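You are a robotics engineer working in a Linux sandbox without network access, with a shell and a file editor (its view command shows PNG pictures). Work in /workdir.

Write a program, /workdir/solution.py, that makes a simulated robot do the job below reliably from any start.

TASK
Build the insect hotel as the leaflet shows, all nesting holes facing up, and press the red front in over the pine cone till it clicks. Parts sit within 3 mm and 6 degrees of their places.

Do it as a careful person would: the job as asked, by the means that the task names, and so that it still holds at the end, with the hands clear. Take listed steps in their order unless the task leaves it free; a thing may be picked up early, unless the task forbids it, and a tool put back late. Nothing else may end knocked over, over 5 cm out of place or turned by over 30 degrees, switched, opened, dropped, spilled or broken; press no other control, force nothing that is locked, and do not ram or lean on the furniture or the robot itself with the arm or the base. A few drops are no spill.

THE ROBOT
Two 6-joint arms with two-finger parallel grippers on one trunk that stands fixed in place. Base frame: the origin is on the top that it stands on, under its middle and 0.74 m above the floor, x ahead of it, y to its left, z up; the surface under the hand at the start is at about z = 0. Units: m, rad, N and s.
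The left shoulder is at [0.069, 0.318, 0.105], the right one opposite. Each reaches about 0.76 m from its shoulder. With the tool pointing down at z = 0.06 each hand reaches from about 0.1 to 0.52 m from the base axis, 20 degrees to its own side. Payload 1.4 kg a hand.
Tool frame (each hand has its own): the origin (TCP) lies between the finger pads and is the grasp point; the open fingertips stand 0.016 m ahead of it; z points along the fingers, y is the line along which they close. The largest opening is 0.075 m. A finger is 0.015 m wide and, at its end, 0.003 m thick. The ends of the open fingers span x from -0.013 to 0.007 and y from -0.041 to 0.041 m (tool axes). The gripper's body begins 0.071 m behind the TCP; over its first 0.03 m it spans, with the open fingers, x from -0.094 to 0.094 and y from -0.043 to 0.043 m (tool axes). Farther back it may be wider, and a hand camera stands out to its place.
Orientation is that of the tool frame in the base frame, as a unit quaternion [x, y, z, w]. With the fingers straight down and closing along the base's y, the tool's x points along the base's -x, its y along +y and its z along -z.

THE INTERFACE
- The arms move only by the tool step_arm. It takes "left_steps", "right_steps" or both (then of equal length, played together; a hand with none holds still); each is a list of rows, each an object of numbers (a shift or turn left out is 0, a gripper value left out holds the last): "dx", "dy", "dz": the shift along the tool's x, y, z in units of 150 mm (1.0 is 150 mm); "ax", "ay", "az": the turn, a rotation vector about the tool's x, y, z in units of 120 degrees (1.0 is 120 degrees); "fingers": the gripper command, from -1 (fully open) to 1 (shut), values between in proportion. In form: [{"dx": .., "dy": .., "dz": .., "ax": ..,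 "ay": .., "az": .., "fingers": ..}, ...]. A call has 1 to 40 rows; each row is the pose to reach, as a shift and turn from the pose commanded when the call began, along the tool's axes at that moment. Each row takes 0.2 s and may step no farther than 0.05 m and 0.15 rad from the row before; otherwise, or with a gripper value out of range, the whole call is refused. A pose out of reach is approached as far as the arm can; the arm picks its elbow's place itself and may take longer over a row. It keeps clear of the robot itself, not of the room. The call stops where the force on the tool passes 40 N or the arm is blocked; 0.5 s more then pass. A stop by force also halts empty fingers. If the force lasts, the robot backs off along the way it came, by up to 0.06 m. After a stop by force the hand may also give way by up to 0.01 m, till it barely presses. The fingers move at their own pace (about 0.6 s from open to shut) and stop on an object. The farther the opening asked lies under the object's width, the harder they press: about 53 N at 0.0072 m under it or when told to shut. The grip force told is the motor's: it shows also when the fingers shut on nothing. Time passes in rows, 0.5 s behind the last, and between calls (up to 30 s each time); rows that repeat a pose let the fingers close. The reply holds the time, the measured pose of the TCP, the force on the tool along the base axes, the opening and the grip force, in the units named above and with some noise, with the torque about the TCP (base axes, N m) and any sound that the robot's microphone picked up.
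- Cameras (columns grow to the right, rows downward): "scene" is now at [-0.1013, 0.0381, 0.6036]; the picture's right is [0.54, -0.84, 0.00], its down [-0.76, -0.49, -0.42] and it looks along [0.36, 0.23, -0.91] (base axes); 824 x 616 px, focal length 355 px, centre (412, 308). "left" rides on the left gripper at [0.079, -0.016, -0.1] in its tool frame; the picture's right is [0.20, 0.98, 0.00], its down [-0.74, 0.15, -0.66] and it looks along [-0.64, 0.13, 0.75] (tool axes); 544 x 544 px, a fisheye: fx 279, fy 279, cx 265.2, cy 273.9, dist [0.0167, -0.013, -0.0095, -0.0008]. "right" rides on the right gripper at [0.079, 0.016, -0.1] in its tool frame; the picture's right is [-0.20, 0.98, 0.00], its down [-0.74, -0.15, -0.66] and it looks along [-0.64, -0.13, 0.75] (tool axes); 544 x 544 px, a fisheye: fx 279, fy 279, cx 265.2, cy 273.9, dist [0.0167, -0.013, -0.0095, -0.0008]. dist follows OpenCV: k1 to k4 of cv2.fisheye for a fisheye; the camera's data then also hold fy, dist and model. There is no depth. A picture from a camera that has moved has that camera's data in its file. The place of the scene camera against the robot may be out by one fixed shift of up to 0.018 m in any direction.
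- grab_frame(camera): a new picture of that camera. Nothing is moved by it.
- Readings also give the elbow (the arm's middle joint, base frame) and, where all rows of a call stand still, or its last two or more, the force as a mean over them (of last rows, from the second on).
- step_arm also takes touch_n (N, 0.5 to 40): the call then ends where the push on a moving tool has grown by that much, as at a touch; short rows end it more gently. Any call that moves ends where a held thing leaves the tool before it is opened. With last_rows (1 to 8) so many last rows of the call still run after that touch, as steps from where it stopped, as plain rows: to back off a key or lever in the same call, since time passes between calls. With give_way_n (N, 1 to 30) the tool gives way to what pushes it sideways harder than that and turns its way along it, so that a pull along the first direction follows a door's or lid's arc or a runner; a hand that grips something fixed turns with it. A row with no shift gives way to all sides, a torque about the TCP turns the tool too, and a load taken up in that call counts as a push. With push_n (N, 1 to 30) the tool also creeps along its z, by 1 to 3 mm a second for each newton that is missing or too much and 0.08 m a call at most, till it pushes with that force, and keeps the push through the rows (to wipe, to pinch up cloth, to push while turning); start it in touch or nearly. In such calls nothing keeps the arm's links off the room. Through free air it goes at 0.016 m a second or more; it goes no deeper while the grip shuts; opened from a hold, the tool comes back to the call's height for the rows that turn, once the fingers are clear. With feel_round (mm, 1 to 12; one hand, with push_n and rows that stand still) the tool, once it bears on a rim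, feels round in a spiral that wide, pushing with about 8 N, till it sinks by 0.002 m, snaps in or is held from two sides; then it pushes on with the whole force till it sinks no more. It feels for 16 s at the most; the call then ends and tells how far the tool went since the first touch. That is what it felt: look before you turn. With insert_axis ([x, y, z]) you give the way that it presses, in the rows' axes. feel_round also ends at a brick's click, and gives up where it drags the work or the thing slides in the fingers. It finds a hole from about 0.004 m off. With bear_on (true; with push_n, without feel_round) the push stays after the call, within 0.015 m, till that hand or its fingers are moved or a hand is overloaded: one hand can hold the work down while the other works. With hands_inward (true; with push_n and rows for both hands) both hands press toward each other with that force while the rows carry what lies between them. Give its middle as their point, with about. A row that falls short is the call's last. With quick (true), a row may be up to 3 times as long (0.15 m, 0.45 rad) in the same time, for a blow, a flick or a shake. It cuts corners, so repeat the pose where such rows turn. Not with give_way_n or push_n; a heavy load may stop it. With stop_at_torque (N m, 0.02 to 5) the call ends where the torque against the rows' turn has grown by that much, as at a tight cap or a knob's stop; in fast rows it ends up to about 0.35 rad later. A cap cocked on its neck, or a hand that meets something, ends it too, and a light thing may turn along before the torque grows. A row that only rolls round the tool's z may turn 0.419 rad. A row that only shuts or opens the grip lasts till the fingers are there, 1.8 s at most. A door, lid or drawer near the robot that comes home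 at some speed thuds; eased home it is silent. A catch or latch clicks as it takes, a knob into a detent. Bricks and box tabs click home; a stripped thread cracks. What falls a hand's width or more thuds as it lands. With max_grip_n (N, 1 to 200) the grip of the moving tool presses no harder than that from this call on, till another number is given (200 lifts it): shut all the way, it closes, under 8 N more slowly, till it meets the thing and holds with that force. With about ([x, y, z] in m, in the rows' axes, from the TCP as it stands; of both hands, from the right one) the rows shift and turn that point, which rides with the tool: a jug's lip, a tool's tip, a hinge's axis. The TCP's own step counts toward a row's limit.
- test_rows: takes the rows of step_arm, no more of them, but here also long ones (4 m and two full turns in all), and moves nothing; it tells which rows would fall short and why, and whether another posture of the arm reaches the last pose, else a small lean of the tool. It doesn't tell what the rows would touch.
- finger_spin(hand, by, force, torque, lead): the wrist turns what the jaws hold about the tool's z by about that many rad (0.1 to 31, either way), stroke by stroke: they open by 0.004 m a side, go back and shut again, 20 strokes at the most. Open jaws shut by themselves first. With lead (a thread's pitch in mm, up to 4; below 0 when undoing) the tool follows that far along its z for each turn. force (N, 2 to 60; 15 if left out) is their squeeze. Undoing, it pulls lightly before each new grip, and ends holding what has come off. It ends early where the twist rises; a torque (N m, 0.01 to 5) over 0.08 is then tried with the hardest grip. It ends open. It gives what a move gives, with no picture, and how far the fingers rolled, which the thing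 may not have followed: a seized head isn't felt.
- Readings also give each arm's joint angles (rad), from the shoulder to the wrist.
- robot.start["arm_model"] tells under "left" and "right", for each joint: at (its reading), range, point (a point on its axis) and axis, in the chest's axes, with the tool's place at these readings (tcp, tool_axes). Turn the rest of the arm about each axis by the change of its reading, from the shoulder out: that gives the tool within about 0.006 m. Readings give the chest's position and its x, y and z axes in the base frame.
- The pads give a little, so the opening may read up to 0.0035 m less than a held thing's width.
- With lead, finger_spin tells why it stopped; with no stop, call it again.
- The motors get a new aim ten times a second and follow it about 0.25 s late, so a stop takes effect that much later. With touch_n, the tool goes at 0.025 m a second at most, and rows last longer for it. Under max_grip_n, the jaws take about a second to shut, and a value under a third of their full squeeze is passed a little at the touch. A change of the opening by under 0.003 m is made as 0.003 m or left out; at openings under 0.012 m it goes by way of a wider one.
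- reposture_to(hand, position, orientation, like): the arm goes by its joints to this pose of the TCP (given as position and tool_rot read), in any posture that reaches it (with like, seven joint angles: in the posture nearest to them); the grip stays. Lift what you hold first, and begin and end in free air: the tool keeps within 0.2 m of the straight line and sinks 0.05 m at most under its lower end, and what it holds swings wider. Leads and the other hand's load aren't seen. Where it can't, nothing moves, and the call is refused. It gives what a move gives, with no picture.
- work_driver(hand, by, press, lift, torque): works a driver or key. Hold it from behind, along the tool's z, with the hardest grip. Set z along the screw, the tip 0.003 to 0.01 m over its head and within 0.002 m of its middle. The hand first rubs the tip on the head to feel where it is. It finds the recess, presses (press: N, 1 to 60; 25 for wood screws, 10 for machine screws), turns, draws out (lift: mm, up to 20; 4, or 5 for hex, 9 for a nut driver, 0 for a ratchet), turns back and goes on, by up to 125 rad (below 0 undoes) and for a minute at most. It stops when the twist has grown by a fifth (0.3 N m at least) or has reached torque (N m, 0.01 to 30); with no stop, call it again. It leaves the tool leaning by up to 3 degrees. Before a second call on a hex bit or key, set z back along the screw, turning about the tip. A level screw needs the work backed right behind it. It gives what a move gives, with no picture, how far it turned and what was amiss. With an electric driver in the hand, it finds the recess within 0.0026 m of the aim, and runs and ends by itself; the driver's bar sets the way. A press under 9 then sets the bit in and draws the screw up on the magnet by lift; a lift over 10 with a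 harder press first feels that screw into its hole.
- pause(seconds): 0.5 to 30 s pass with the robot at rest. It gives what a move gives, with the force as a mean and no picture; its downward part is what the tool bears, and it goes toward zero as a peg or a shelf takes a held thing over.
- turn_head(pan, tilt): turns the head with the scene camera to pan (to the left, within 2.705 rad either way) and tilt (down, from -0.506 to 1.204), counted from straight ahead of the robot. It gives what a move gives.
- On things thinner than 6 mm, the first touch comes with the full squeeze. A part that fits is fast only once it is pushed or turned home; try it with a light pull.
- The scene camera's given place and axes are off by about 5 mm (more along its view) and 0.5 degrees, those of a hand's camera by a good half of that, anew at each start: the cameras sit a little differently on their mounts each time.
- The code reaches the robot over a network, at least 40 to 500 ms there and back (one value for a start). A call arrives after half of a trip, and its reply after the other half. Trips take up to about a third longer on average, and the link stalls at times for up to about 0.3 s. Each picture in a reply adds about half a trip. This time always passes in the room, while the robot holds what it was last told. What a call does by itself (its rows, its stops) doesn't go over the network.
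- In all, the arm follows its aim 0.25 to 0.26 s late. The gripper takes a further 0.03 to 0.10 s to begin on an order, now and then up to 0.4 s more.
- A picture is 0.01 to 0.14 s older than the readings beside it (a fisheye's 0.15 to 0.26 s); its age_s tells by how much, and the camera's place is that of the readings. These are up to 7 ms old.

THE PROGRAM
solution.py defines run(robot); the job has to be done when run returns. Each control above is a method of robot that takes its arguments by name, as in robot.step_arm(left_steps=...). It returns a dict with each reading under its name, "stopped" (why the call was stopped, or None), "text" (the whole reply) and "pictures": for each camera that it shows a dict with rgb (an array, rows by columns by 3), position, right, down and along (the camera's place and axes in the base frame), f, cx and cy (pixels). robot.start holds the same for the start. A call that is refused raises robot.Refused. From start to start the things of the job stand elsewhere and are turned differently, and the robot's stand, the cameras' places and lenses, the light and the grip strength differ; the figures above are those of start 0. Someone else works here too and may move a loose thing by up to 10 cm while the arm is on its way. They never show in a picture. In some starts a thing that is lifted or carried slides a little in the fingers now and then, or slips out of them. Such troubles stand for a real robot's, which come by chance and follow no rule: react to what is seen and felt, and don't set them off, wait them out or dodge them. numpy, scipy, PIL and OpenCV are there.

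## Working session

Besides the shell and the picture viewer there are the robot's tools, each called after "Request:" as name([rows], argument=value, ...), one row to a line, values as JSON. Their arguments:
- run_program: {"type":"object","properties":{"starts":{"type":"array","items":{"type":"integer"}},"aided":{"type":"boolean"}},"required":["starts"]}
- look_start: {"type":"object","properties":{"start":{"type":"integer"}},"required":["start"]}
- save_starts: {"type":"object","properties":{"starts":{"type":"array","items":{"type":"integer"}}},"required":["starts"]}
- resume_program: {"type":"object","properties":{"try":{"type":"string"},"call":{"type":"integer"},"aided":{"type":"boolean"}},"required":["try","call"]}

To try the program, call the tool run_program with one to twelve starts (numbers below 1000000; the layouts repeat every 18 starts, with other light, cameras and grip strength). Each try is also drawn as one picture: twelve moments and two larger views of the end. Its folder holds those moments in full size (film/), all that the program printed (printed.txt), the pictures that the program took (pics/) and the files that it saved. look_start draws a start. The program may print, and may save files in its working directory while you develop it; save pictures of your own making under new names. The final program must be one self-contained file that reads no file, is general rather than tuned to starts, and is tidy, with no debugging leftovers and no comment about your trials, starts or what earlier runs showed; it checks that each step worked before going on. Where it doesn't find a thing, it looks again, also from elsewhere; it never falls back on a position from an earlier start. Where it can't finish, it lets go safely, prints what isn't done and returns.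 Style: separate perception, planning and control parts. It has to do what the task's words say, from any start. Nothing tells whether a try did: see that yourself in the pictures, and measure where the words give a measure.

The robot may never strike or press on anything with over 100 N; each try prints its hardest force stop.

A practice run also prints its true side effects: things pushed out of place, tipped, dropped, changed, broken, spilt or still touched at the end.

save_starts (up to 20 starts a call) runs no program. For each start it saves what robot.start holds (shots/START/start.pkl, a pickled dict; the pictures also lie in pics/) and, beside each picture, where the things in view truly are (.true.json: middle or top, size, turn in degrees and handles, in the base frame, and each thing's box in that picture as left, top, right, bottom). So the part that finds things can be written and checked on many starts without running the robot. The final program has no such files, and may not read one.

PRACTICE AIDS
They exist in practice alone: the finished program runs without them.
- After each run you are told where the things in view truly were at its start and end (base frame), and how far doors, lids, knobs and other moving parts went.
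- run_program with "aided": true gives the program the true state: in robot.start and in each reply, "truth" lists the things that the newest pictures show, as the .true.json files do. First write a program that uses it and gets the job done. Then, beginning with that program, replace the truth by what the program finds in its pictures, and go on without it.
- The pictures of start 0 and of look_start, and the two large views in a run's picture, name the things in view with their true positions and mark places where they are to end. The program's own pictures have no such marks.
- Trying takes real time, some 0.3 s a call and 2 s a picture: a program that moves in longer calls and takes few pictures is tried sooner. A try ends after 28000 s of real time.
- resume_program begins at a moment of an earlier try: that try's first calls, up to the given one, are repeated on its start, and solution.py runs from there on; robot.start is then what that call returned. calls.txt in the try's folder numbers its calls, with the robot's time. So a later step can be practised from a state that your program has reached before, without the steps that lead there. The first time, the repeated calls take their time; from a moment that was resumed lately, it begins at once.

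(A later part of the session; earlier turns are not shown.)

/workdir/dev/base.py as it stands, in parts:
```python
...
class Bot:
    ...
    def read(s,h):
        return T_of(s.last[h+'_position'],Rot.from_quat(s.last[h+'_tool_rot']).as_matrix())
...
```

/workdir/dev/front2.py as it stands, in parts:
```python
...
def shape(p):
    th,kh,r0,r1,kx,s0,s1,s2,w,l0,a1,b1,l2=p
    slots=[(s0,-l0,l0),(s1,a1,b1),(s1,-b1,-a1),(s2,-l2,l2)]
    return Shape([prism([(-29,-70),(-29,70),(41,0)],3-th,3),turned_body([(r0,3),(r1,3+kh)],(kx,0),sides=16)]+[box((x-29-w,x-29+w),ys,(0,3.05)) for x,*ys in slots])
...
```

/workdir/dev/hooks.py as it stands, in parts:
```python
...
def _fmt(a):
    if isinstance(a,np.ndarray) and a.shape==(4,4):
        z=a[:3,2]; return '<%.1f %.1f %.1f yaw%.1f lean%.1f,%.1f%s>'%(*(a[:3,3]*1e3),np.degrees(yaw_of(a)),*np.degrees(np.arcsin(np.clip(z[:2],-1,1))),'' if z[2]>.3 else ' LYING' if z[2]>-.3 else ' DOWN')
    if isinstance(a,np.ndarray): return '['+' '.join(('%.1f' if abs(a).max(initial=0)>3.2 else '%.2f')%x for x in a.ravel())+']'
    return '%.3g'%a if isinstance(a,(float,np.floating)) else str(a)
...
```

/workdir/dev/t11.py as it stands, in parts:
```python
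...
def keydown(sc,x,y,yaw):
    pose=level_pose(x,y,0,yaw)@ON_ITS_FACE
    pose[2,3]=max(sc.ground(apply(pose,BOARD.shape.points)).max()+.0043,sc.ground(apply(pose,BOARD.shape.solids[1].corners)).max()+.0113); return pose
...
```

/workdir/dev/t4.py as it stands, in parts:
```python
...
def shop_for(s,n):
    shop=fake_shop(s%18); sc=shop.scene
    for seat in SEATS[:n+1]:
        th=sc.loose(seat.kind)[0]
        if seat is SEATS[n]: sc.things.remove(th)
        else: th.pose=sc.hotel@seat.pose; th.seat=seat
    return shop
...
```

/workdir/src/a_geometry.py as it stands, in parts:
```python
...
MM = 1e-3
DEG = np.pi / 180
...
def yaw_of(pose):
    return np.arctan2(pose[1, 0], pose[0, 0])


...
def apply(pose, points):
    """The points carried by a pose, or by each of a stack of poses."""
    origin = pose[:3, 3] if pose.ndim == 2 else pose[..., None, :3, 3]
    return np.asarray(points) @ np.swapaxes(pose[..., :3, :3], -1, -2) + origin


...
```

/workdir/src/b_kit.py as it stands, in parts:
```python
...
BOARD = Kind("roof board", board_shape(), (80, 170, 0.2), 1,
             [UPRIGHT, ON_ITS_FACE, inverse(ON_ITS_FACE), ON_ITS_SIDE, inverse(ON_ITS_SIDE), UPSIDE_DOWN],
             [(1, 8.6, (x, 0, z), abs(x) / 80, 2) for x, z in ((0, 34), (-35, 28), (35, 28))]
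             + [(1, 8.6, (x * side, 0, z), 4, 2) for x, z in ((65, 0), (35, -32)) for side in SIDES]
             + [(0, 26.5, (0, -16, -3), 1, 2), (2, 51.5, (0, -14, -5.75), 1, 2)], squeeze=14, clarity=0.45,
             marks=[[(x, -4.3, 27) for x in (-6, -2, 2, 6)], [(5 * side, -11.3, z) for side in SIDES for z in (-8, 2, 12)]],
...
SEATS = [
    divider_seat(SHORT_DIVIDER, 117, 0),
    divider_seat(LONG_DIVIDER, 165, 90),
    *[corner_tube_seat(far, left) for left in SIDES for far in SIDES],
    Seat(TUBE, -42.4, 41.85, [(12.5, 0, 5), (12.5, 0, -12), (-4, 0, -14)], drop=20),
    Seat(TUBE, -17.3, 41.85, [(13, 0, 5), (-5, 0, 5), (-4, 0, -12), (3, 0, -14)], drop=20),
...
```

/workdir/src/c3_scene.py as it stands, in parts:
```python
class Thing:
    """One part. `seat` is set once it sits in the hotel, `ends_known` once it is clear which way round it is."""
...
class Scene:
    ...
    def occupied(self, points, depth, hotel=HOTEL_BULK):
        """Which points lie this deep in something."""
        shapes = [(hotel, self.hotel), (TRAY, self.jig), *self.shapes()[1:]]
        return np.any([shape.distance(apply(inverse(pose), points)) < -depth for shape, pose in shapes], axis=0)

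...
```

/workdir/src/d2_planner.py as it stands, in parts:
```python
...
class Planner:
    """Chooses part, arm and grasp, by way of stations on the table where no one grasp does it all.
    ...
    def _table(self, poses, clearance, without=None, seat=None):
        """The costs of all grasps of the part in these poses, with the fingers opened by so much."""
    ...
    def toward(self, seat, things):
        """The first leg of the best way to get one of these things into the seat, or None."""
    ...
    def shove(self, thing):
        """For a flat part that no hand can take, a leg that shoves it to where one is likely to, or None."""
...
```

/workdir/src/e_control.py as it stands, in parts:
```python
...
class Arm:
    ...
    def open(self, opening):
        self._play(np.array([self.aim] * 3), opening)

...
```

```bash
cd /workdir; cat src/c3_scene.py; cat dev/t11.py dev/t4.py dev/x6.py dev/build.sh dev/hooks.py
```

```text
class Thing:
    """One part. `seat` is set once it sits in the hotel, `ends_known` once it is clear which way round it is."""

    def __init__(self, kind, pose):
        self.kind, self.pose = kind, pose
        self.seat, self.troubles = None, 0
        self.ends_known = kind.marks is None and kind is not CONE

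    def turn_right_way_round(self, views, scene, lead=1.0):
        """Takes on the likeliest of the poses that differ only in where the holes or the key are.

        Returns those that the views don't rule out.
        """
        poses, others = self.pose @ self.kind.lookalikes, scene.shapes(self)
        verdicts = np.array([-1.0 if pose[2, 2] < -0.9 and scene.is_in_a_stand(pose)
                             else shows_marks(self.kind, pose, views, others) for pose in poses])
        second, best = np.sort(verdicts)[-2:]
        self.pose, self.ends_known = poses[verdicts.argmax()], best >= max(1, second + 0.5) or second <= -lead < best
        if self.ends_known:
            views = best_views(views, self.kind.shape, self.pose, others)
            self.pose = Fit(self.kind.shape, self.pose, views, spread(2 * MM, 0.02), 6, others).pose
        return poses[verdicts > -1]

    @property
    def position(self):
        return self.pose[:3, 3]

    @property
    def corners(self):
        return apply(self.pose, self.kind.shape.corners)


class Scene:
    """All that is known about what stands where. `lost_at` tells for a kind of part where one was last lost."""

    ROBOT = [box((-130, 30), (-32, 32), (0, 750)), turned_body([(60, 0), (60, 60)])]
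    ROBOT += [turned_body([(46, 0), (46, 140)], (60, y)) for y in (-300, 300)]
    ROBOT += [box((22, 98), (y - 102, y + 102), (0, 12)) for y in (-300, 300)]

    def __init__(self, hotel):
        self.jig = self.hotel = hotel
        self.robot = np.eye(4)
        self.things, self.lost_at = [], {}

    def move_hotel(self, pose):
        for thing in self.things:
            if thing.seat:
                thing.pose = pose @ inverse(self.hotel) @ thing.pose
        self.hotel = pose

    def shapes(self, without=None):
        return [(HOTEL, self.hotel)] + [(thing.kind.shape, thing.pose) for thing in self.things if thing is not without]

    def bodies(self, without=None):
        """The corners of each convex body that an arm must keep off."""
        groups = [(self.ROBOT, self.robot), (TRAY.solids + BACKDROP, self.jig)]
        groups += [(shape.solids, pose) for shape, pose in self.shapes(without)]
        return [apply(pose, solid.corners) for solids, pose in groups for solid in solids]

    def occupied(self, points, depth, hotel=HOTEL_BULK):
        """Which points lie this deep in something."""
        shapes = [(hotel, self.hotel), (TRAY, self.jig), *self.shapes()[1:]]
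        return np.any([shape.distance(apply(inverse(pose), points)) < -depth for shape, pose in shapes], axis=0)

    def off_the_mat(self, points):
        """How far the points lie beside the mat; negative over it."""
        local, corners = apply(inverse(self.jig), points)[..., :2], TRAY.solids[0].corners[:, :2]
        return np.maximum(corners.min(axis=0) - local, local - corners.max(axis=0)).max(axis=-1)

    def ground(self, points):
        """The height of table, mat, rack or stands under these points."""
        local, heights = apply(inverse(self.jig), points)[..., :2], np.zeros(points.shape[:-1])
        for solid in TRAY.solids:
            low, high = solid.corners.min(axis=0), solid.corners.max(axis=0)
            heights[np.all((local > low[:2]) & (local < high[:2]), axis=-1)] = high[2]
        return heights

    def slope(self, point, radius):
        """A level vector toward where the ground around the point is higher; zero if it is even."""
        ring = apply(turn(2, np.arange(24) * 15 * DEG), [[1.0, 0, 0]])[:, 0]
        return (self.ground(point + radius * ring) @ ring).round(6)

    def is_in_a_stand(self, pose):
        beside = apply(pose, MM * np.array([(42 * end, 9 * side, -30 * pose[2, 2]) for end in SIDES for side in SIDES]))
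        return np.mean(self.ground(beside) > (MAT_TOP + 9) * MM) >= 0.5

    def is_at_the_hotel(self, thing):
        """Whether the part is in the hotel, on it, or where a roof board is to go."""
        x, y, _ = apply(inverse(self.hotel), thing.position)
        return HOTEL_BULK.distance(np.array([x, y, 0.03])) < (25 if x > GABLE_BASE * MM else 10) * MM

    def sits_well(self, thing, pose):
        """Whether a part in this pose would be in its seat."""
        error = inverse(self.hotel @ thing.seat.pose) @ pose
        return np.linalg.norm(error[:2, 3]) < thing.seat.slack and error[2, 3] < 4 * MM and error[2, 2] > np.cos(8 * DEG)

    def empty_seats(self):
        return [seat for seat in SEATS if not any(thing.seat is seat for thing in self.things)]

    def loose(self, kind=None):
        return [thing for thing in self.things if not thing.seat and kind in (None, thing.kind)]

    def missing(self, kind):
        return sum(seat.kind is kind for seat in SEATS) - sum(thing.kind is kind for thing in self.things)


def grid(xs, ys, step):
    """Points at z = 0 that fill a rectangle."""
    return np.stack(np.meshgrid(np.arange(*xs, step), np.arange(*ys, step), [0.0]), axis=-1).reshape(-1, 3)


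def table_colours(view, points):
    """The colours with which these points of the table show."""
    pixels = view.project(points[view.shows(points)]).astype(int)
    return view.rgb[pixels[:, 1], pixels[:, 0]].astype(float)


def white_of(colours):
    """The bare table's colour, from samples of which some lie in shadow or on other things."""
    colours = colours[colours.min(axis=1) >= np.percentile(colours.min(axis=1), 40)] + 1
    return np.median(colours / colours[:, 1:2], axis=0) * np.median(colours[:, 1])


def find_hotel(view):
    """The hotel's pose on the table as the scene camera shows it, or None."""
    view.white = white_of(table_colours(view, grid((0.05, 0.16), (-0.2, 0.2), 0.01)))
    places = grid((0.15, 0.55), (-0.5, 0.5), 0.01)
    inside = grid((-0.06, 0.1), (-0.08, 0.09), 0.02) + [0, 0, 0.045]
    wooden = has_colour(view.tints(places[:, None] + inside), HOTEL_COLOUR).mean(axis=1)
    for _ in range(4):
        place = places[(wooden >= wooden.max() - 0.03) & (np.linalg.norm(places - places[wooden.argmax()], axis=1) < 0.08)]
        fit = search(HOTEL, make_pose(place.mean(axis=0)), [view], spread((0.02, 0.02, 0.01), (0.01, 0.01, 0.12)), tries=10)
        if fit.support > 0.5:
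            return level_pose(*fit.pose[:2, 3], 0, yaw_of(fit.pose))
        wooden[np.linalg.norm(places - place.mean(axis=0), axis=1) < 0.1] = 0
    return None


def find_mount(views, opening, mount):
    """A hand camera's pose in the tool's axes, from where the fingers show in its views."""
    views = [copy.copy(view) for view in views]
    for view in views:
        view.pose, view.blockers = mount, [(FINGER_RAIL, np.eye(4), 0.0)]
    fingers = Shape(finger_solids(opening, FINGER_LOOKS), spacing=2 * MM)
    return inverse(search(fingers, np.eye(4), views, spread(3 * MM, 0.005), tries=4).pose) @ mount


def arm_blockers(arm, camera):
    """The parts of an arm, as things that stand in a camera's way."""
    frames, gripper = arm.model.frames(arm.angles), gripper_shape(round(arm.opening, 3))
    blockers = [(shape, frames[joint], 5 * MM) for joint, shape in ARM_LINKS]
    if camera == arm.hand:
        return blockers + [(gripper, frames[-1], 1.5 * MM)]
    return blockers + [(gripper, frames[-1], 3 * MM), (CAMERA_MAST, frames[-1], 5 * MM)]
import sys
sys.argv=['x','none']
exec(open('/workdir/dev/t4.py').read())
def keydown(sc,x,y,yaw):
    pose=level_pose(x,y,0,yaw)@ON_ITS_FACE
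    pose[2,3]=max(sc.ground(apply(pose,BOARD.shape.points)).max()+.0043,sc.ground(apply(pose,BOARD.shape.solids[1].corners)).max()+.0113); return pose
if __name__=='x' and os.environ.get('M'):
  for s in (5,1,6):
    shop=shop_for(s,18); sc=shop.scene; PL=Planner(sc,shop.arms,shop.obstacles,BOARD); print('layout',s,sc.jig[:2,3])
    ob={a:shop.obstacles(a) for a in shop.arms}; PL.obstacles=lambda a,w:ob[a]
    ys=np.arange(.5,-.56,-.05); print('     ',' '.join('%3d'%round(y*100) for y in ys))
    for x in np.arange(.5,.09,-.04):
        row=[]
        for y in ys:
            if HOTEL_BULK.distance(apply(inverse(sc.hotel),[x,y,.03]))<.06: row.append('  H'); continue
            T=PL._table(np.array([keydown(sc,x,y,a*DEG) for a in range(0,360,30)]),18*MM,True)
            row.append('%3d'%np.isfinite(T).any(axis=(0,2,3)).sum())
        print('%5.2f'%x,' '.join(row),flush=True)
__name__='x'
exec(open('/workdir/dev/refind.py').read())
def chain(shop,th,seat,tag=''):
    sc=shop.scene; sc.things.append(th); PL=Planner(sc,shop.arms,shop.obstacles,th.kind); t=time.time(); o=_fmt(th.pose)
    for k in range(6):
        leg=PL.toward(seat,[th])
        if leg is None: o+=' NONE'; break
        o+=' %s%s p%d'%(leg.arm.hand[0],((leg.grasp@PINCH)[:3,3]*1e3).round().astype(int),np.degrees(np.arccos(-(th.pose@leg.grasp)[2,2])))
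        if leg.station is None: o+=' SEAT'; break
        th.pose=leg.station@leg.symmetry; o+='>%s'%th.pose[2,:3].round().astype(int)
    print(tag,o,'%.0fs'%((time.time()-t)/(k+1)),flush=True); sc.things.remove(th)
def shop_for(s,n):
    shop=fake_shop(s%18); sc=shop.scene
    for seat in SEATS[:n+1]:
        th=sc.loose(seat.kind)[0]
        if seat is SEATS[n]: sc.things.remove(th)
        else: th.pose=sc.hotel@seat.pose; th.seat=seat
    return shop
if sys.argv[1]=='a':
  for s,n,p in ((57,0,'<398.6 -95.7 16.6 yaw-161.6 lean-18.4,71.6 LYING>'),(57,1,'<461.6 -304.6 35.7 yaw-174.4 lean1.4,50.6>'),(55,0,'<390.8 65.3 31.0 yaw23.2 lean23.2,-66.8 LYING>'),
    (60,18,'<395.7 -502.0 30.2 yaw-179.8 lean-0.2,89.7 LYING>'),(62,18,'<457.5 -206.9 33.6 yaw-177.4 lean-1.8,80.8 DOWN>'),(54,18,'<247.8 -40.2 51.7 yaw59.2 lean0.0,-0.0 DOWN>'),
    (56,15,'<547.4 195.8 19.2 yaw-5.5 lean-66.4,5.1 DOWN>')):
    shop=shop_for(s,n); M=shop.scene.jig@inverse(run_hotel(rundir(s,24))); chain(shop,Thing(SEATS[n].kind,M@P(p)),SEATS[n],s)
elif sys.argv[1]=='b':
  rng=np.random.default_rng(1)
  for s in (0,1,4,2,16,10,6):
    for n in (17,18):
      shop=shop_for(s,n); sc=shop.scene; ys=[y for y in (-290,-355) if not any(abs(apply(inverse(sc.jig),t.position)[1]-y*MM)<.02 for t in sc.loose())]
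      y=ys[rng.integers(len(ys))]; side=rng.choice([-1,1]) if n==18 else (1 if y==-290 else -1)
      chain(shop,Thing(BOARD,sc.jig@level_pose(.105,(y+side*25)*MM,.030,rng.normal()*.2)@turn(0,-side*np.pi/2)),SEATS[n],'%d %d key %s'%(s,n,'up' if side>0 else 'down'))

PICK={s:[0,1,8,11,12,13,14] for s in range(1000)}
_OLD=Seat(TUBE, 42.4, -66.6, [(6, -6, 5), (-5, 5, 5), (-5, 5, -12), (0, -4, -14)], drop=20)
def _cell(tag,shop,arm):
    T=shop.robot.grab_frame(camera=arm.hand).get('truth') or []
    H=shift(_OFF[0]-.105,_OFF[1]+.02); ref=[t for t in T if t['name']=='short divider']; o=np.array(ref[0]['centre'])*[1,1,0] if ref else H[:3,3]; out=[]
    for s in SEATS[12:15]:
        c=[t for t in T if t['name']==s.kind.name]
        if not c: out.append('-'); continue
        b=min(c,key=lambda t:np.linalg.norm(np.array(t['centre'])-o-s.pose[:3,3])); d=(np.array(b['centre'])-o-s.pose[:3,3])*1e3
        out.append('%5.1f %5.1f %5.1f t%-4s'%(*d,b['tilt']) if abs(d).max()<90 else '-')
    log('CELL',tag.ljust(10),' | '.join(out),'' if ref else 'noref')
_lead=Builder.lead_in
def _lead_in(self,arm,seat,hotel,holding):
    k=SEATS.index(seat)
    if k==14 and not _S.get('did'):
        _S['did']=1; lead=(inverse(holding)@seat.lead)[:3,3]
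        frames = arm.model.frames(np.nan_to_num(arm.model.angles(self.scene.hotel @ seat.pose @ holding))[None])
        room = headroom(frames, arm.opening + 2 * MM + Planner.RELEASE, self.shop.obstacles(arm, arm.held))[0]
        _cell('begin',self.shop,arm)
        for name,s in (('new',seat),('old',_OLD),('new',seat)):
            way=hotel@s.way@holding; end=shift(z=np.clip(-room,-2*MM,s.drop))@hotel@s.home@holding
            arm.glide(way[:1],4*MM); arm.settle(way[0],lead); _cell(name+'0',self.shop,arm)
            for i,w in enumerate([*way[1:],end]):
                arm.glide([w],2.5*MM); self.check_hold(arm); _cell(name+str(i+1),self.shop,arm)
            arm.glide([shift(z=65*MM)@hotel@s.home@holding,hotel@s.above@holding],4*MM); _cell(name+' out',self.shop,arm)
    ok=_lead(self,arm,seat,hotel,holding)
    if k>=12: _cell('in%d'%k,self.shop,arm)
    return ok
Builder.lead_in=_lead_in
_cs=Builder.check_seat
def _check(self,thing,views):
    if SEATS.index(thing.seat)>=12: _cell('free%d'%SEATS.index(thing.seat),self.shop,min(self.shop.arms,key=lambda a:np.linalg.norm(a.tool[:3,3]-thing.position)))
    return _cs(self,thing,views)
Builder.check_seat=_check
Lookout.misplaced_parts=lambda self:[]
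#!/bin/bash
# build.sh [final]
cd /workdir
if [ "$1" = final ]; then cat src/*.py | grep -v '# dev$' > solution.py; else cat src/*.py dev/hooks.py $1 > solution.py; fi
python -c "compile(open('solution.py').read(),'solution.py','exec')"

import pickle,time,os,traceback,sys
_T0=time.time(); _S=dict(calls=0,views=[],truth={},last=None,n=0)
def _fmt(a):
    if isinstance(a,np.ndarray) and a.shape==(4,4):
        z=a[:3,2]; return '<%.1f %.1f %.1f yaw%.1f lean%.1f,%.1f%s>'%(*(a[:3,3]*1e3),np.degrees(yaw_of(a)),*np.degrees(np.arcsin(np.clip(z[:2],-1,1))),'' if z[2]>.3 else ' LYING' if z[2]>-.3 else ' DOWN')
    if isinstance(a,np.ndarray): return '['+' '.join(('%.1f' if abs(a).max(initial=0)>3.2 else '%.2f')%x for x in a.ravel())+']'
    return '%.3g'%a if isinstance(a,(float,np.floating)) else str(a)
def log(*a):
    with open('log.txt','a') as f: print('%4d %4.0f'%(_S['calls'],time.time()-_T0),*map(_fmt,a),file=f)
def trace_call(arm,n):
    r=arm.reply; x=[f'{k}: {v}' for k,v in r.items() if v and not k.startswith(('left_','right_','left joints','right joints','chest','head','time','text','truth','pictures','stops so far','stopped in'))]
    if x: log('  !',arm.hand,n,*x)
def keep_view(view,cam):
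    view.n=_S['n']; _S['n']+=1; view.cam=cam; view.truth=_S['last'].get('truth'); view.call=_S['calls']; _S['views'].append(view); flush_views(18 if view.n<19 else 1)
def flush_views(keep=0):
    os.makedirs('views',exist_ok=True)
    while len(_S['views'])>keep:
        v=_S['views'].pop(0); d=dict(v.__dict__); d['blockers']=[([s.corners for s in b[0].solids],b[1],b[2]) for b in v.blockers]; d['rgb']=cv2.imencode('.png',v.rgb)[1]; pickle.dump(d,open('views/%03d.pkl'%v.n,'wb'))
class _Rec:
    def __init__(s,r): s.r=r; s.start=r.start; s.Refused=r.Refused
    def __getattr__(s,n):
        def f(**k):
            _S['calls']+=1; r=getattr(s.r,n)(**k); _S['last']=r; return r
        return f
_run=run
def run(robot):
    try: _run(_Rec(robot))
    except BaseException: log(traceback.format_exc()); raise
    finally:
        import resource; flush_views(); log('end cpu',time.process_time(),'MB',resource.getrusage(0).ru_maxrss//1024)
_START=int(os.getcwd().split('start')[-1]) if 'start' in os.getcwd() else 0
_OFF={0:(.35,.25),1:(.4,.2),7:(.4,.2),13:(.4,.2),4:(.4,.1),8:(.4,.1),11:(.4,.1),12:(.4,.1),16:(.4,-.05),10:(.4,-.1),6:(.4,-.2)}.get(_START%18,(.4,0))
PICK={}
def chosen_seats(shop):
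    _S['shop']=shop; e=shop.scene.empty_seats; shop.scene.empty_seats=lambda:[s for s in e() if SEATS.index(s) in PICK.get(_START,range(99))]
def true_state(thing):
    T=_S['last'].get('truth') or []; sc=_S['shop'].scene; k=thing.kind
    H=shift(_OFF[0]-.105,_OFF[1]+.02); mid=(k.shape.corners.min(0)+k.shape.corners.max(0))/2
    p=apply(H@inverse(sc.jig)@thing.pose,mid); c=[t for t in T if t['name']==k.name or k is FRONT and t['name']=='gable front']
    if not c: return ''
    b=min(c,key=lambda t:np.linalg.norm(t['centre']-p)); h=[t for t in T if t['name']=='insect hotel case']
    return 'TRUE-believed %s tilt %s %s'%(_fmt((b['centre']-p)*1e3),b['tilt'],h and (_fmt((h[0]['centre']-H[:3,3])*1e3),h[0].get('turn',h[0].get('yaw'))))
def STEPWISE(seat): return False
```

```bash
cd /workdir; cat > dev/t12.py <<'E'
import sys
ARGS=sys.argv[1:]
exec(open('/workdir/dev/t11.py').read())
def story(shop,th,seat,tag):
    sc=shop.scene; sc.things.append(th); PL=Planner(sc,shop.arms,shop.obstacles,th.kind); o=_fmt(th.pose); t=time.time()
    for k in range(4):
        leg=PL.toward(seat,[th])
        if leg: o+=' -> %s %s'%(leg.arm.hand,'scoop' if leg.is_scoop else 'grasp'); break
        t1=time.time(); leg=PL.shove(th)
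        if leg is None: o+=' NONE'; break
        tool=th.pose@leg.grasp
        o+=' shove %s by %s p%d (%.0fs)'%(leg.arm.hand,((leg.station-th.pose)[:2,3]*1e3).round(),np.degrees(np.arccos(-tool[2,2])),time.time()-t1)
        th.pose=keydown(sc,*leg.station[:2,3],yaw_of(leg.station))
    print(tag,o,'%.0fs'%(time.time()-t),flush=True); sc.things.remove(th)
rng=np.random.default_rng(int(ARGS[0]))
shop=shop_for(5,18)
if ARGS[0]=='0': story(shop,Thing(BOARD,keydown(shop.scene,.232,-.202,-59*DEG)),SEATS[18],5)
for s in map(int,ARGS[1:]):
    shop=shop_for(s,18); sc=shop.scene; n=0
    while n<5:
        x,y,a=rng.uniform(.12,.48),rng.uniform(-.5,.5),rng.uniform(0,2*np.pi)
        p=keydown(sc,x,y,a)
        if p[2,3]>.026 or sc.occupied(apply(p,BOARD.shape.points),-0.001*0).sum()>3: continue
        PL=Planner(sc,shop.arms,shop.obstacles,BOARD); th=Thing(BOARD,p)
        if np.isfinite(PL._table(p[None],18*MM,th)).any(): continue
        n+=1; story(shop,th,SEATS[18],s)
E
(timeout 550 python dev/t12.py 0 5 1 > /tmp/a.txt 2>&1 &) ; timeout 550 python dev/t12.py 1 6 0 > /tmp/b.txt 2>&1; sleep 5; cat /tmp/a.txt /tmp/b.txt
```

```text
5 <232.0 -202.0 23.3 yaw-59.0 lean-59.0,-31.0 LYING> shove right by [  38. -145.] p10 (2s) -> right scoop 12s
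5 <125.9 313.3 11.3 yaw-31.4 lean-31.4,-58.6 LYING> NONE 5s
5 <183.2 363.2 23.3 yaw-165.1 lean-14.9,75.1 LYING> shove left by [ 29. 147.] p19 (1s) -> left scoop 12s
5 <164.7 170.6 23.3 yaw-127.0 lean-53.0,37.0 LYING> shove left by [-23.  45.] p10 (1s) shove left by [-30. -40.] p19 (1s) NONE 17s
5 <150.2 332.6 11.3 yaw-76.6 lean-76.6,-13.4 LYING> NONE 5s
5 <191.8 442.1 23.3 yaw131.4 lean48.6,41.4 LYING> shove left by [39. 92.] p0 (2s) -> left scoop 12s
1 <173.6 472.6 23.3 yaw-39.6 lean-39.6,-50.4 LYING> shove left by [12. 49.] p0 (2s) -> left scoop 12s
1 <134.6 232.0 16.3 yaw-138.8 lean-41.2,48.8 LYING> NONE 5s
1 <130.2 219.2 11.3 yaw5.8 lean5.8,-84.2 LYING> NONE 5s
1 <143.8 341.3 16.3 yaw24.0 lean24.0,-66.0 LYING> NONE 5s
1 <123.6 -135.0 11.3 yaw28.3 lean28.3,-61.7 LYING> shove right by [-41.  29.] p9 (0s) shove right by [-49. -10.] p10 (1s) -> right scoop 16s
6 <142.4 141.3 16.3 yaw-53.1 lean-53.1,-36.9 LYING> shove right by [-98. -19.] p29 (1s) NONE 11s
6 <173.3 319.6 11.3 yaw-114.0 lean-66.0,24.0 LYING> shove left by [ -7. -50.] p29 (2s) shove left by [ 7. 50.] p19 (1s) shove left by [ -7. -50.] p29 (2s) shove left by [ 7. 50.] p19 (1s) 25s
6 <379.2 335.6 11.3 yaw101.5 lean78.5,11.5 LYING> shove left by [49. 10.] p0 (2s) -> left scoop 12s
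6 <122.1 -237.5 11.3 yaw151.6 lean28.4,61.6 LYING> NONE 5s
6 <146.3 -242.2 11.3 yaw-85.3 lean-85.3,-4.7 LYING> NONE 6s
0 <469.8 274.7 16.3 yaw-75.2 lean-75.2,-14.8 LYING> NONE 5s
0 <463.5 296.5 23.3 yaw-118.2 lean-61.8,28.2 LYING> NONE 5s
0 <335.8 -239.6 11.3 yaw95.2 lean84.8,5.2 LYING> shove right by [  4. -50.] p0 (1s) -> left scoop 11s
0 <128.6 -434.4 11.3 yaw-12.8 lean-12.8,-77.2 LYING> shove right by [150.  10.] p19 (1s) -> left scoop 11s
0 <140.1 -114.4 16.3 yaw-158.2 lean-21.8,68.2 LYING> shove left by [ -4. -50.] p10 (1s) -> right scoop 12s
```

```bash
cd /workdir; cat src/b_kit.py | sed -n 95,276p; cat dev/mock.py | head -80
```

```text
    symmetries about z, `rests` the ways it can lie, the likely ones first. Each of its `grips` is a closing axis,
    the width across it, the point to pinch, a cost and the number of turns of the hand; the tool may
    come from any side. It is carried with a light `squeeze`, so that it isn't flung if it slips.
    `clarity` is the share of its outline that a picture should confirm.
    """

    def __init__(self, name, shape, colour, turns, rests, grips, weight=0.3, squeeze=10, clarity=0.65, scaly=False,
                 first_pitch=0, marks=None, marked_face=(0, 0, 1), lookalikes=(UPRIGHT, UPSIDE_DOWN)):
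        self.name, self.shape, self.colour, self.rests, self.squeeze = name, shape, colour, rests, squeeze
        self.weight, self.clarity, self.round = weight, clarity, turns > 2
        self.symmetries = turn(2, np.arange(turns) * 2 * np.pi / turns)
        self.bottom, self.top = shape.corners[:, 2].min(), shape.corners[:, 2].max()
        points = np.random.default_rng(0).uniform(shape.corners.min(axis=0), shape.corners.max(axis=0), (4000, 3))
        points = points[shape.distance(points) < -2.2 * MM]
        self.inside = points[spread_out(points, 0, 30)]
        self.scaly, self.marks = scaly, marks and [MM * np.array(points) for points in marks]
        self.marked_face, self.lookalikes = marked_face, np.array(lookalikes)
        pitches = np.arange(first_pitch, 360, 10) * DEG
        closing = {0: turn(2, np.pi / 2), 1: np.eye(4), 2: turn(0, np.pi / 2)}
        grasps = [(make_pose(MM * np.array(point)) @ closing[axis] @ turn(2, yaw) @ turn(1, np.pi - pitch) @ inverse(PINCH),
                   width * MM, cost)
                  for axis, width, point, cost, yaws in grips
                  for yaw in np.arange(yaws) * 2 * np.pi / yaws for pitch in pitches]
        points = np.vstack([shape.points, points[:800]])
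        grasps = [grasp for grasp in grasps if self._fits_the_hand(points, *grasp[:2])]
        self.grasps, self.widths, self.grasp_costs = (np.array(column) for column in zip(*grasps))
        behind_the_pads = [(20 * MM * side, 0, -5 * MM) for side in SIDES]
        self.at_thin_edge = (self.widths < 9 * MM) & (shape.distance(apply(self.grasps, behind_the_pads)) > 0).all(axis=1)

    def period(self, rest):
        """The turn about the vertical after which the part, resting so, has the same outline."""
        return 2 * np.pi / len(self.symmetries) if abs(rest[2, 2]) > 0.5 else np.pi * (1 if len(self.shape.solids) == 1 else 2)

    def mismatch(self, poses, reference):
        """Roughly how far the part's outline in these poses lies from that in the reference pose."""
        distance, angle = gap(poses, reference)
        return distance + self.shape.radius * angle

    def _fits_the_hand(self, points, grasp, width):
        points = apply(inverse(grasp), points)
        off_axis = (grasp @ PINCH)[0, 3]
        if self.round and off_axis > MM and grasp[0, 2] > -0.6:
            return False
        return (min(solid.distance(points).min() for solid in (PALM, CAMERA_BOX)) > 8 * MM
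                and gripper_shape(round(width + 2 * MM, 3)).distance(points).min() > 0)


def block_shape(xs, ys, holes):
    return Shape([box((-xs / 2, xs / 2), (-ys / 2, ys / 2), (-34, 34))], holes)


def divider_kind(name, length, notch):
    """A divider with its notch in the upper (1) or the lower (-1) half."""
    solids = [box((-length / 2, length / 2), (-4.7, 4.7), (-26 * notch, 0))]
    solids += [box((5 * side, length / 2 * side), (-4.7, 4.7), (0, 26 * notch)) for side in SIDES]
    grips = [(1, 9.4, (x, 0, 10), abs(x) / 60, 1) for x in ((-20, 20, -42, 42) if notch > 0 else (0, -55, 55))]
    grips += [(2, 52, (x * side, 7, 0), x / 20, 2) for x in (20, length / 2 - 14) for side in SIDES]
    return Kind(name, Shape(solids), (24, 48, 0.17), 2, [UPRIGHT, ON_ITS_FACE, ON_ITS_SIDE], grips, squeeze=14)


def front_shape():
    slots = [(-20, -40, 40), (-9, 13, 34.8), (-9, -34.8, -13), (16.8, -10.8, 10.8)]
    return Shape([prism([(-29, -70), (-29, 70), (41, 0)], -2, 2), prism([(-21, -51), (-21, 51), (30, 0)], -4.7, 0),
                  turned_body([(8, 2), (8, 18)], sides=16)] + [box((x - 1.8, x + 1.8), ys, (0, 2.05)) for x, *ys in slots])


def board_shape():
    return Shape([box((-72.5, 72.5), (-4.3, 4.3), (-39.5, 39.5)),
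                  prism([(-9.75, -4.3), (9.75, -4.3), (-13.25, -11.3), (13.25, -11.3)], -31.5, 20)])


BLOCK_HOLES = [(x * side, -5.5 * side, 34, radius) for side in SIDES
               for x, radius in ((-17, 2.6), (-4, 3.6), (8, 2.1), (18, 1.7))]
BRICK_HOLES = [(11.6 * (i - 1.5), 11.6 * (j - 2.5), 34, 2.75) for i in range(4) for j in range(6)]

TUBE = Kind("bamboo tube", Shape([turned_body([(11.8, -34), (11.8, 34)])], [(0, 0, 34, 6.8)]),
            (39, 64, 0.27), 24, [UPRIGHT, ON_ITS_SIDE],
            [(1, 24, (0, 0, 28), 0, 1)] + [(1, 24, (x, 0, 23 * end), x * x / 60, 2) for x in (4, 7) for end in SIDES]
            + [(2, 68, (2, 0, 0), 2, 2)], squeeze=8,
            marks=[[(radius * np.cos(a), radius * np.sin(a), 34) for a in np.arange(12) * 30 * DEG] for radius in (2, 9)])
BLOCK = Kind("drilled block", block_shape(49, 24, BLOCK_HOLES), (21, 36, 0.27), 2, [UPRIGHT, ON_ITS_SIDE, ON_ITS_FACE],
             [(0, 49, (0, 0, 28), 0, 1), (1, 24, (0, 0, 28), 0, 1)] + [(0, 49, (0, 4, z), 0.3, 2) for z in (22, -22)]
             + [(1, 24, (12 * side, 0, z), 0.4, 1) for side in SIDES for z in (22, -18)] + [(2, 68, (0, 4, 0), 1, 2)],
             marks=[[hole[:3] for hole in BLOCK_HOLES if hole[3] > 2.5], [(x, 0, 34) for x in (-21, -11, 11, 21)]])
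BRICK = Kind("nesting brick", block_shape(49, 73, BRICK_HOLES), (10, 23, 0.3), 2, [UPRIGHT, ON_ITS_SIDE, ON_ITS_FACE],
             [(0, 49, (0, 0, 27), 0, 1), (0, 49, (0, 0, 14), 0.3, 1), (2, 68, (0, 0, 0), 1, 2)]
             + [(0, 49, (0, 16 * side, 16), 0.4, 1) for side in SIDES],
             marks=[[hole[:3] for hole in BRICK_HOLES], [(11.6 * i, 11.6 * j, 34) for i in range(-1, 2) for j in range(-2, 3)]],
             lookalikes=turn(0, np.arange(4) * np.pi / 2), weight=3.2, squeeze=30)
BUNDLE = Kind("reed bundle", Shape([turned_body([(23.5, -34), (23.5, 34)])]), (35, 58, 0.25), 24,
              [UPRIGHT, ON_ITS_SIDE], [(1, 47.5, (0, 0, 27), 0, 1), (1, 47.5, (0, 0, -15), 0.3, 1)], clarity=0.43)
CONE = Kind("pine cone",
            Shape([turned_body([(10, -20.5), (19.3, -14), (21, -4), (18.3, 6), (13.3, 15), (7.7, 20.5)], sides=16)]),
            (10, 38, 0.18), 24, [UPRIGHT, turn(1, 73 * DEG), turn(1, 113 * DEG)], [(1, 41, (0, 0, 0), 0, 1)],
            scaly=True, first_pitch=5)
SHORT_DIVIDER, LONG_DIVIDER = divider_kind("short divider", 117, 1), divider_kind("long divider", 165, -1)
FRONT = Kind("red front", front_shape(), (-16, 9, 0.4), 1, [UPRIGHT], [(1, 16, (0, 0, 15), 0, 12)])
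BOARD = Kind("roof board", board_shape(), (80, 170, 0.2), 1,
             [UPRIGHT, ON_ITS_FACE, inverse(ON_ITS_FACE), ON_ITS_SIDE, inverse(ON_ITS_SIDE), UPSIDE_DOWN],
             [(1, 8.6, (x, 0, z), abs(x) / 80, 2) for x, z in ((0, 34), (-35, 28), (35, 28))]
             + [(1, 8.6, (x * side, 0, z), 4, 2) for x, z in ((65, 0), (35, -32)) for side in SIDES]
             + [(0, 26.5, (0, -16, -3), 1, 2), (2, 51.5, (0, -14, -5.75), 1, 2)], squeeze=14, clarity=0.45,
             marks=[[(x, -4.3, 27) for x in (-6, -2, 2, 6)], [(5 * side, -11.3, z) for side in SIDES for z in (-8, 2, 12)]],
             marked_face=(0, -1, 0), lookalikes=(UPRIGHT, turn(2, np.pi), turn(1, np.pi), UPSIDE_DOWN))
KINDS = [FRONT, BOARD, BRICK, LONG_DIVIDER, SHORT_DIVIDER, BUNDLE, TUBE, BLOCK, CONE]


class Seat:
    """A part's place in the hotel and the way into it.

    The fits are tighter than the arm is exact, so each way in leads a corner of the part (`lead`,
    in the part's axes) into the opening and then slides it along walls or neighbours, against which
    the soft arm gives way. A step of `way` is that corner's shift in x and y, its height over the
    rim, and the part's lean toward x and y and its turn, in degrees. The part ends `depth` under
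    the rim; where the fingers find no room it may be let go up to `drop` higher. It may be off by
    `slack` as long as it lacks the neighbours that will push it into place. `hand` is the tool's
    orientation where only one lets the fingers in.
    """

    def __init__(self, kind, x, y, way, lead=None, yaw=0, depth=RIM - FLOOR, drop=0, slack=4.5, hand=None):
        self.kind, self.depth, self.drop, self.slack, self.hand = kind, depth * MM, drop * MM, slack * MM, hand
        self.lead = make_pose(MM * np.array(lead)) if lead else shift(z=kind.bottom)
        self.pose = level_pose(x * MM, y * MM, (RIM - depth) * MM - self.lead[2, 3], yaw * DEG)
        self.way = np.array([self.step(*step) for step in way])
        self.above = shift(z=20 * MM) @ self.way[0]
        self.home = self.step(way[-1][0] / 2, way[-1][1] / 2, -depth)

    def step(self, x, y, height, lean_x=0, lean_y=0, yaw=0):
        change = [x * MM, y * MM, height * MM + self.depth, -lean_y * DEG, lean_x * DEG, yaw * DEG]
        return self.pose @ nudged(self.lead, change) @ inverse(self.lead)


def divider_seat(kind, length, yaw):
    """One end, turned so that an edge leads, slides along the wall into its groove. Then the other end seeks its own."""
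    way = [(9, -4, 4, -7, 0, 10), (9, -4, -5, -7, 0, 10), (-2, -4, -5, -7, 0, 10), (-2, 7, -5, -7, 0, 10),
           (-7, 2, -5, -7, 0, 6), (-7, -3, -5, -6), (-6, 0, -5, 1), (-6, 0, -5, 1, 0, 3.5), (-6, 0, -5, 1, 0, -3.5),
           (-5, 0, -7, 1), (-3, 3 if yaw else -3, -16)]
    return Seat(kind, 0, 0, way, (-length / 2, 0, -26), yaw)


def corner_tube_seat(far, left):
    way = [(-3 * far, -19 * left, 5), (-3 * far, -19 * left, -12), (2 * far, -14 * left, -12),
           (3 * far, 4 * left, -14)]
    return Seat(TUBE, -29.85 + 12.55 * far, 41.85 + 24.75 * left, way, drop=20)


def block_seat(place):
    """Each block but the first comes in along the one before it, with its lower edge against it."""
    aside, lean = (-5, 3) if place else (5, 0)
    way = [(4, 5, 4, -11, lean), (4, aside, 4, -11, lean), (4, aside, -5, -11, lean), (-7, aside, -5, -11, lean),
           (-5, aside, -15, 0, lean), (-2, -4, -15)]
    return Seat(BLOCK, -29.85, -66.6 + 24.5 * place, way, (-24.5, 0, -34), drop=20)


def board_seat(side):
    """The board finds the roof wall and the ridge post, then its key slides over into the groove."""
    eave = -side
    way = [(4 * eave, 6, 3.5), (-5 * eave, -5, 3.5), (-4 * eave, -5, -4.5, 8 * eave), (10 * eave, -6, -4.5, 8 * eave),
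           (9 * eave, -7, -5, 6 * eave, 0, 1.5), (9 * eave, -7, -6, 6 * eave, 0, -1.5), (6 * eave, -5, -9), (0, -3, -16)]
    return Seat(BOARD, *along_roof(side, DOVETAIL, -4.5), way, (13 * eave, -11, -31.5), -90 + 45 * side)


SEATS = [
    divider_seat(SHORT_DIVIDER, 117, 0),
    divider_seat(LONG_DIVIDER, 165, 90),
    *[corner_tube_seat(far, left) for left in SIDES for far in SIDES],
    Seat(TUBE, -42.4, 41.85, [(12.5, 0, 5), (12.5, 0, -12), (-4, 0, -14)], drop=20),
    Seat(TUBE, -17.3, 41.85, [(13, 0, 5), (-5, 0, 5), (-4, 0, -12), (3, 0, -14)], drop=20),
    *[block_seat(place) for place in range(3)],
    Seat(BRICK, 29.85, 41.85,
         [(4, -4, 4, -12, 9), (4, -4, -6, -12, 9), (-8, 4, -6, -12, 9), (-5, 8, -6, -12, 9), (-7, 7, -8, -3, 2), (-4, 4, -16)],
         (-24.5, 36.5, -34), drop=20),
    Seat(BUNDLE, 29.85, -29.4, [(6, -5, 4, -15), (6, -5, -8, -15), (-4, -5, -8, -15), (-5, -5, -16), (0, 5, -16)],
         (-23.5, 0, -34), drop=20),
    Seat(TUBE, 17.3, -66.6, [(3, -6, 5), (3, 3, 5), (3, 3, -12), (-4, -4, -14)], drop=20),
    Seat(TUBE, 42.4, -66.6, [(6, -6, 5), (5, 6, 5), (-5, 4, 5), (-5, 3, -12), (-4, -4, -13), (3, -4, -14)], drop=20),
    Seat(CONE, 96, 0, [(0, 0, 5), (0, 0, -14)], drop=13, slack=3.5, hand=turn(1, 155 * DEG)),
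    Seat(FRONT, 96.3, 0, [(-5, 0, 4, 10), (-5, 0, -4, 10), (6, 4, -4, 10), (7, -4, -4, 10), (7, 0, -4, 8),
                          (7, 0, -4, 2, 0, 1.5), (7, 0, -4, -1, 0, -1.5), (4, 0, -5)], (41, 0, -2), depth=3.3),
    board_seat(1),
    board_seat(-1),
]
"""mock.py START [extra.py]: runs the dev build against a kinematic stand-in with a crude renderer."""
import sys,os,pickle,glob,shutil
S=int(sys.argv[1]); EXTRA=[os.path.abspath(a) for a in sys.argv[2:]]
exec(open('/workdir/dev/lib.py').read())
COL={'bamboo tube':(170,150,70),'drilled block':(165,120,75),'nesting brick':(190,110,80),'reed bundle':(150,130,70),'pine cone':(80,55,35),'short divider':(200,170,120),'long divider':(200,170,120),'red front':(150,35,30),'roof board':(40,95,50)}
WOOD=(200,170,115)
class Mock:
    class Refused(Exception): pass
    def __init__(s,n):
        shop=fake_shop(n); s.sc=shop.scene; s.start=shop.robot.start; s.K={a.hand:a.kinematics for a in shop.arms}; s.mount={a.hand:a.model.mount for a in shop.arms}
        s.T={a.hand:a.reading for a in shop.arms}; s.w={h:.075 for h in HANDS}; s.held={h:None for h in HANDS}; s.C=dict(s.T); s.rays={}; s.n=0; s.hook=None
    def reply(s,**k):
        r={'stopped':None,'text':''}
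        for h in HANDS: r.update({h+'_position':s.T[h][:3,3].tolist(),h+'_tool_rot':Rotation.from_matrix(s.T[h][:3,:3]).as_quat().tolist(),h+'_width':s.w[h],h+'_wrist_force':[0,0,0],h+'_joint angles':[0]*7})
        return {**r,**k}
    def reposture_to(s,**k): return s.reply()
    def turn_head(s,**k): return s.reply()
    def pause(s,**k): return s.reply()
    def release(s,h):
        th=s.held[h][0]; s.held[h]=None; sc=s.sc; loc=inverse(sc.hotel)@th.pose
        if HOTEL_BULK.distance(np.append(loc[:2,3],.03))<.012: th.pose[2,3]=[x for x in SEATS if x.kind is th.kind][0].pose[2,3]; th.seat=1
        else: th.pose[2,3]+=sc.ground(th.position)-apply(th.pose,th.kind.shape.corners)[:,2].min()
    def step_arm(s,**k):
        s.n+=1; extra={}
        for h in HANDS:
            rows=k.get(h+'_steps') or []; T0=s.C[h]; assert len(rows)<=40
            for r in rows:
                T=T0@nudged(np.eye(4),[r[a]*f for a,f in zip(('dx','dy','dz','ax','ay','az'),[.15]*3+[120*DEG]*3)]); d,a=gap(T,s.C[h])
                if d>.0501 or a>.1501: raise s.Refused('row too long %s %s'%(d,a))
                s.C[h]=T
                if s.held[h]:
                    K=s.K[h]; q=K.angles(T); T=K.tool(q-K.torques(q,(T@s.held[h][1])[:3,3],[0,0,s.held[h][0].kind.weight])/Arm.STIFFNESS)
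                q=s.K[h].angles(T); T=s.K[h].tool(np.clip(s.K[h].angles(s.T[h]),q-Arm.FRICTION,q+Arm.FRICTION))
                if s.held[h]:
                    th=s.held[h][0]; P=T@s.held[h][1]
                    if th.kind is FRONT and P[2,3]<.066 and abs(th.pose[1,3]-s.sc.hotel[1,3])<.03:
                        T=s.T[h]
                        if P[2,3]<.04: extra['heard']='snap'
                    else: th.pose=P
                s.T[h]=T
                if 'fingers' in r:
                    w=(1-r['fingers'])*.0375
                    if s.held[h] and w>s.w[h]: s.release(h)
                    if not s.held[h]:
                        for th in s.sc.things:
                            ys=np.arange(-s.w[h]/2,s.w[h]/2,.0002); ins=ys[th.kind.shape.distance(apply(inverse(th.pose)@T,np.array([[[-.001,y,z] for z in(.008,.014)] for y in ys]).reshape(-1,2,3))).min(1)<0]
                            if len(ins) and np.ptp(ins)>w: w=np.ptp(ins); s.held[h]=(th,shift(y=-ins.mean())@inverse(T)@th.pose)
                        s.w[h]=w
                pts=apply(T,np.vstack([BODY_PROBES]+[p+np.sign(p[:,1:2])*[0,s.w[h]/2-.01,0] for p in FINGER_PROBES]))
                for sh,p in s.sc.shapes(s.held[h] and s.held[h][0]):
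                    if np.linalg.norm(p[:3,3]-T[:3,3])<.3 and not (s.held[h] and s.held[h][0].kind is FRONT):
                        dd=sh.distance(apply(inverse(p),pts)).min()
                        if dd<-.0015: G['log']('HIT',h,p,dd*1e3)
            if rows and s.hook: s.hook(s,h)
        return s.reply(**extra)
    def grab_frame(s,camera):
        pic=dict(s.start['pictures'][camera]); sc=s.sc
        if camera!='scene': P=s.T[camera]@s.mount[camera]; pic.update(position=P[:3,3],right=P[:3,0],down=P[:3,1],along=P[:3,2])
        v=View(pic); H,W=v.rgb.shape[:2]
        if camera not in s.rays:
            u=(np.dstack(np.meshgrid(np.arange(W),np.arange(H)))-v.centre)/v.focal
            if v.fisheye is None: s.rays[camera]=np.dstack([u,np.ones((H,W))]).astype(np.float32)
            else:
                r=np.linalg.norm(u,axis=2).clip(1e-9); a=np.linspace(0,1.4,500); a=np.interp(r,a*np.polyval([*v.fisheye[::-1],1],a*a),a); s.rays[camera]=np.dstack([u*(np.sin(a)/r)[...,None],np.cos(a)]).astype(np.float32)
        R=s.rays[camera]; img=np.full((H,W,3),180,np.float32); Z=np.full((H,W),9,np.float32)
        items=[(x,sc.jig,(60,62,68) if i==0 else WOOD,()) for i,x in enumerate(TRAY.solids)]+[(x,sc.hotel,WOOD,()) for x in HOTEL.solids]
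        items+=[(x,th.pose,WOOD if i==1 and th.kind in(BOARD,FRONT) else (30,8,8) if i>1 and th.kind is FRONT else COL[th.kind.name],th.kind.shape.holes) for th in sc.things for i,x in enumerate(th.kind.shape.solids)]
        items+=[(x,s.T[h],(35,35,38),()) for h in HANDS for x in finger_solids(s.w[h],FINGER_LOOKS)]
        for so,P,c,holes in items:
            cs=apply(P,so.corners); cs=(cs[:,None]+cs[::1+len(cs)//12]).reshape(-1,3)/2; px=v.project(cs); (x0,y0),(x1,y1)=(px.min(0)-8).clip(0).astype(int),(px.max(0)+8).clip(0).astype(int)
            r=R[y0:y1,x0:x1]
            if not r.size: continue
            M=inverse(P)@v.pose; st=(so.planes[:,:3]@M[:3,3]+so.planes[:,3]).astype(np.float32); sl=r@(so.planes[:,:3]@M[:3,:3]).T.astype(np.float32)
            with np.errstate(all='ignore'): t=-st/sl
            te=np.where(sl<0,t,-1); f=te.argmax(2); te=te.max(2); hit=(te>0)&(te<np.where(sl>=0,t,9).min(2))&(te<Z[y0:y1,x0:x1])
            sh=(.62+.45*(so.planes[:,:3]@P[:3,:3].T@unit(np.array([-.4,.25,1]))))[f[hit]]; q=M[:3,3]+te[hit][:,None]*(r[hit]@M[:3,:3].T)
            for ho in holes: sh[(np.linalg.norm(q[:,:2]-ho[:2],axis=1)<ho[3])&(q[:,2]>ho[2]-2e-4)]=.15
            img[y0:y1,x0:x1][hit]=sh[:,None]*c; Z[y0:y1,x0:x1][hit]=te[hit]
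        pic['rgb']=(cv2.GaussianBlur(img,(0,0),.7)+np.random.normal(0,2,img.shape)).clip(0,255).astype(np.uint8)
        return s.reply(pictures={camera:pic})
```

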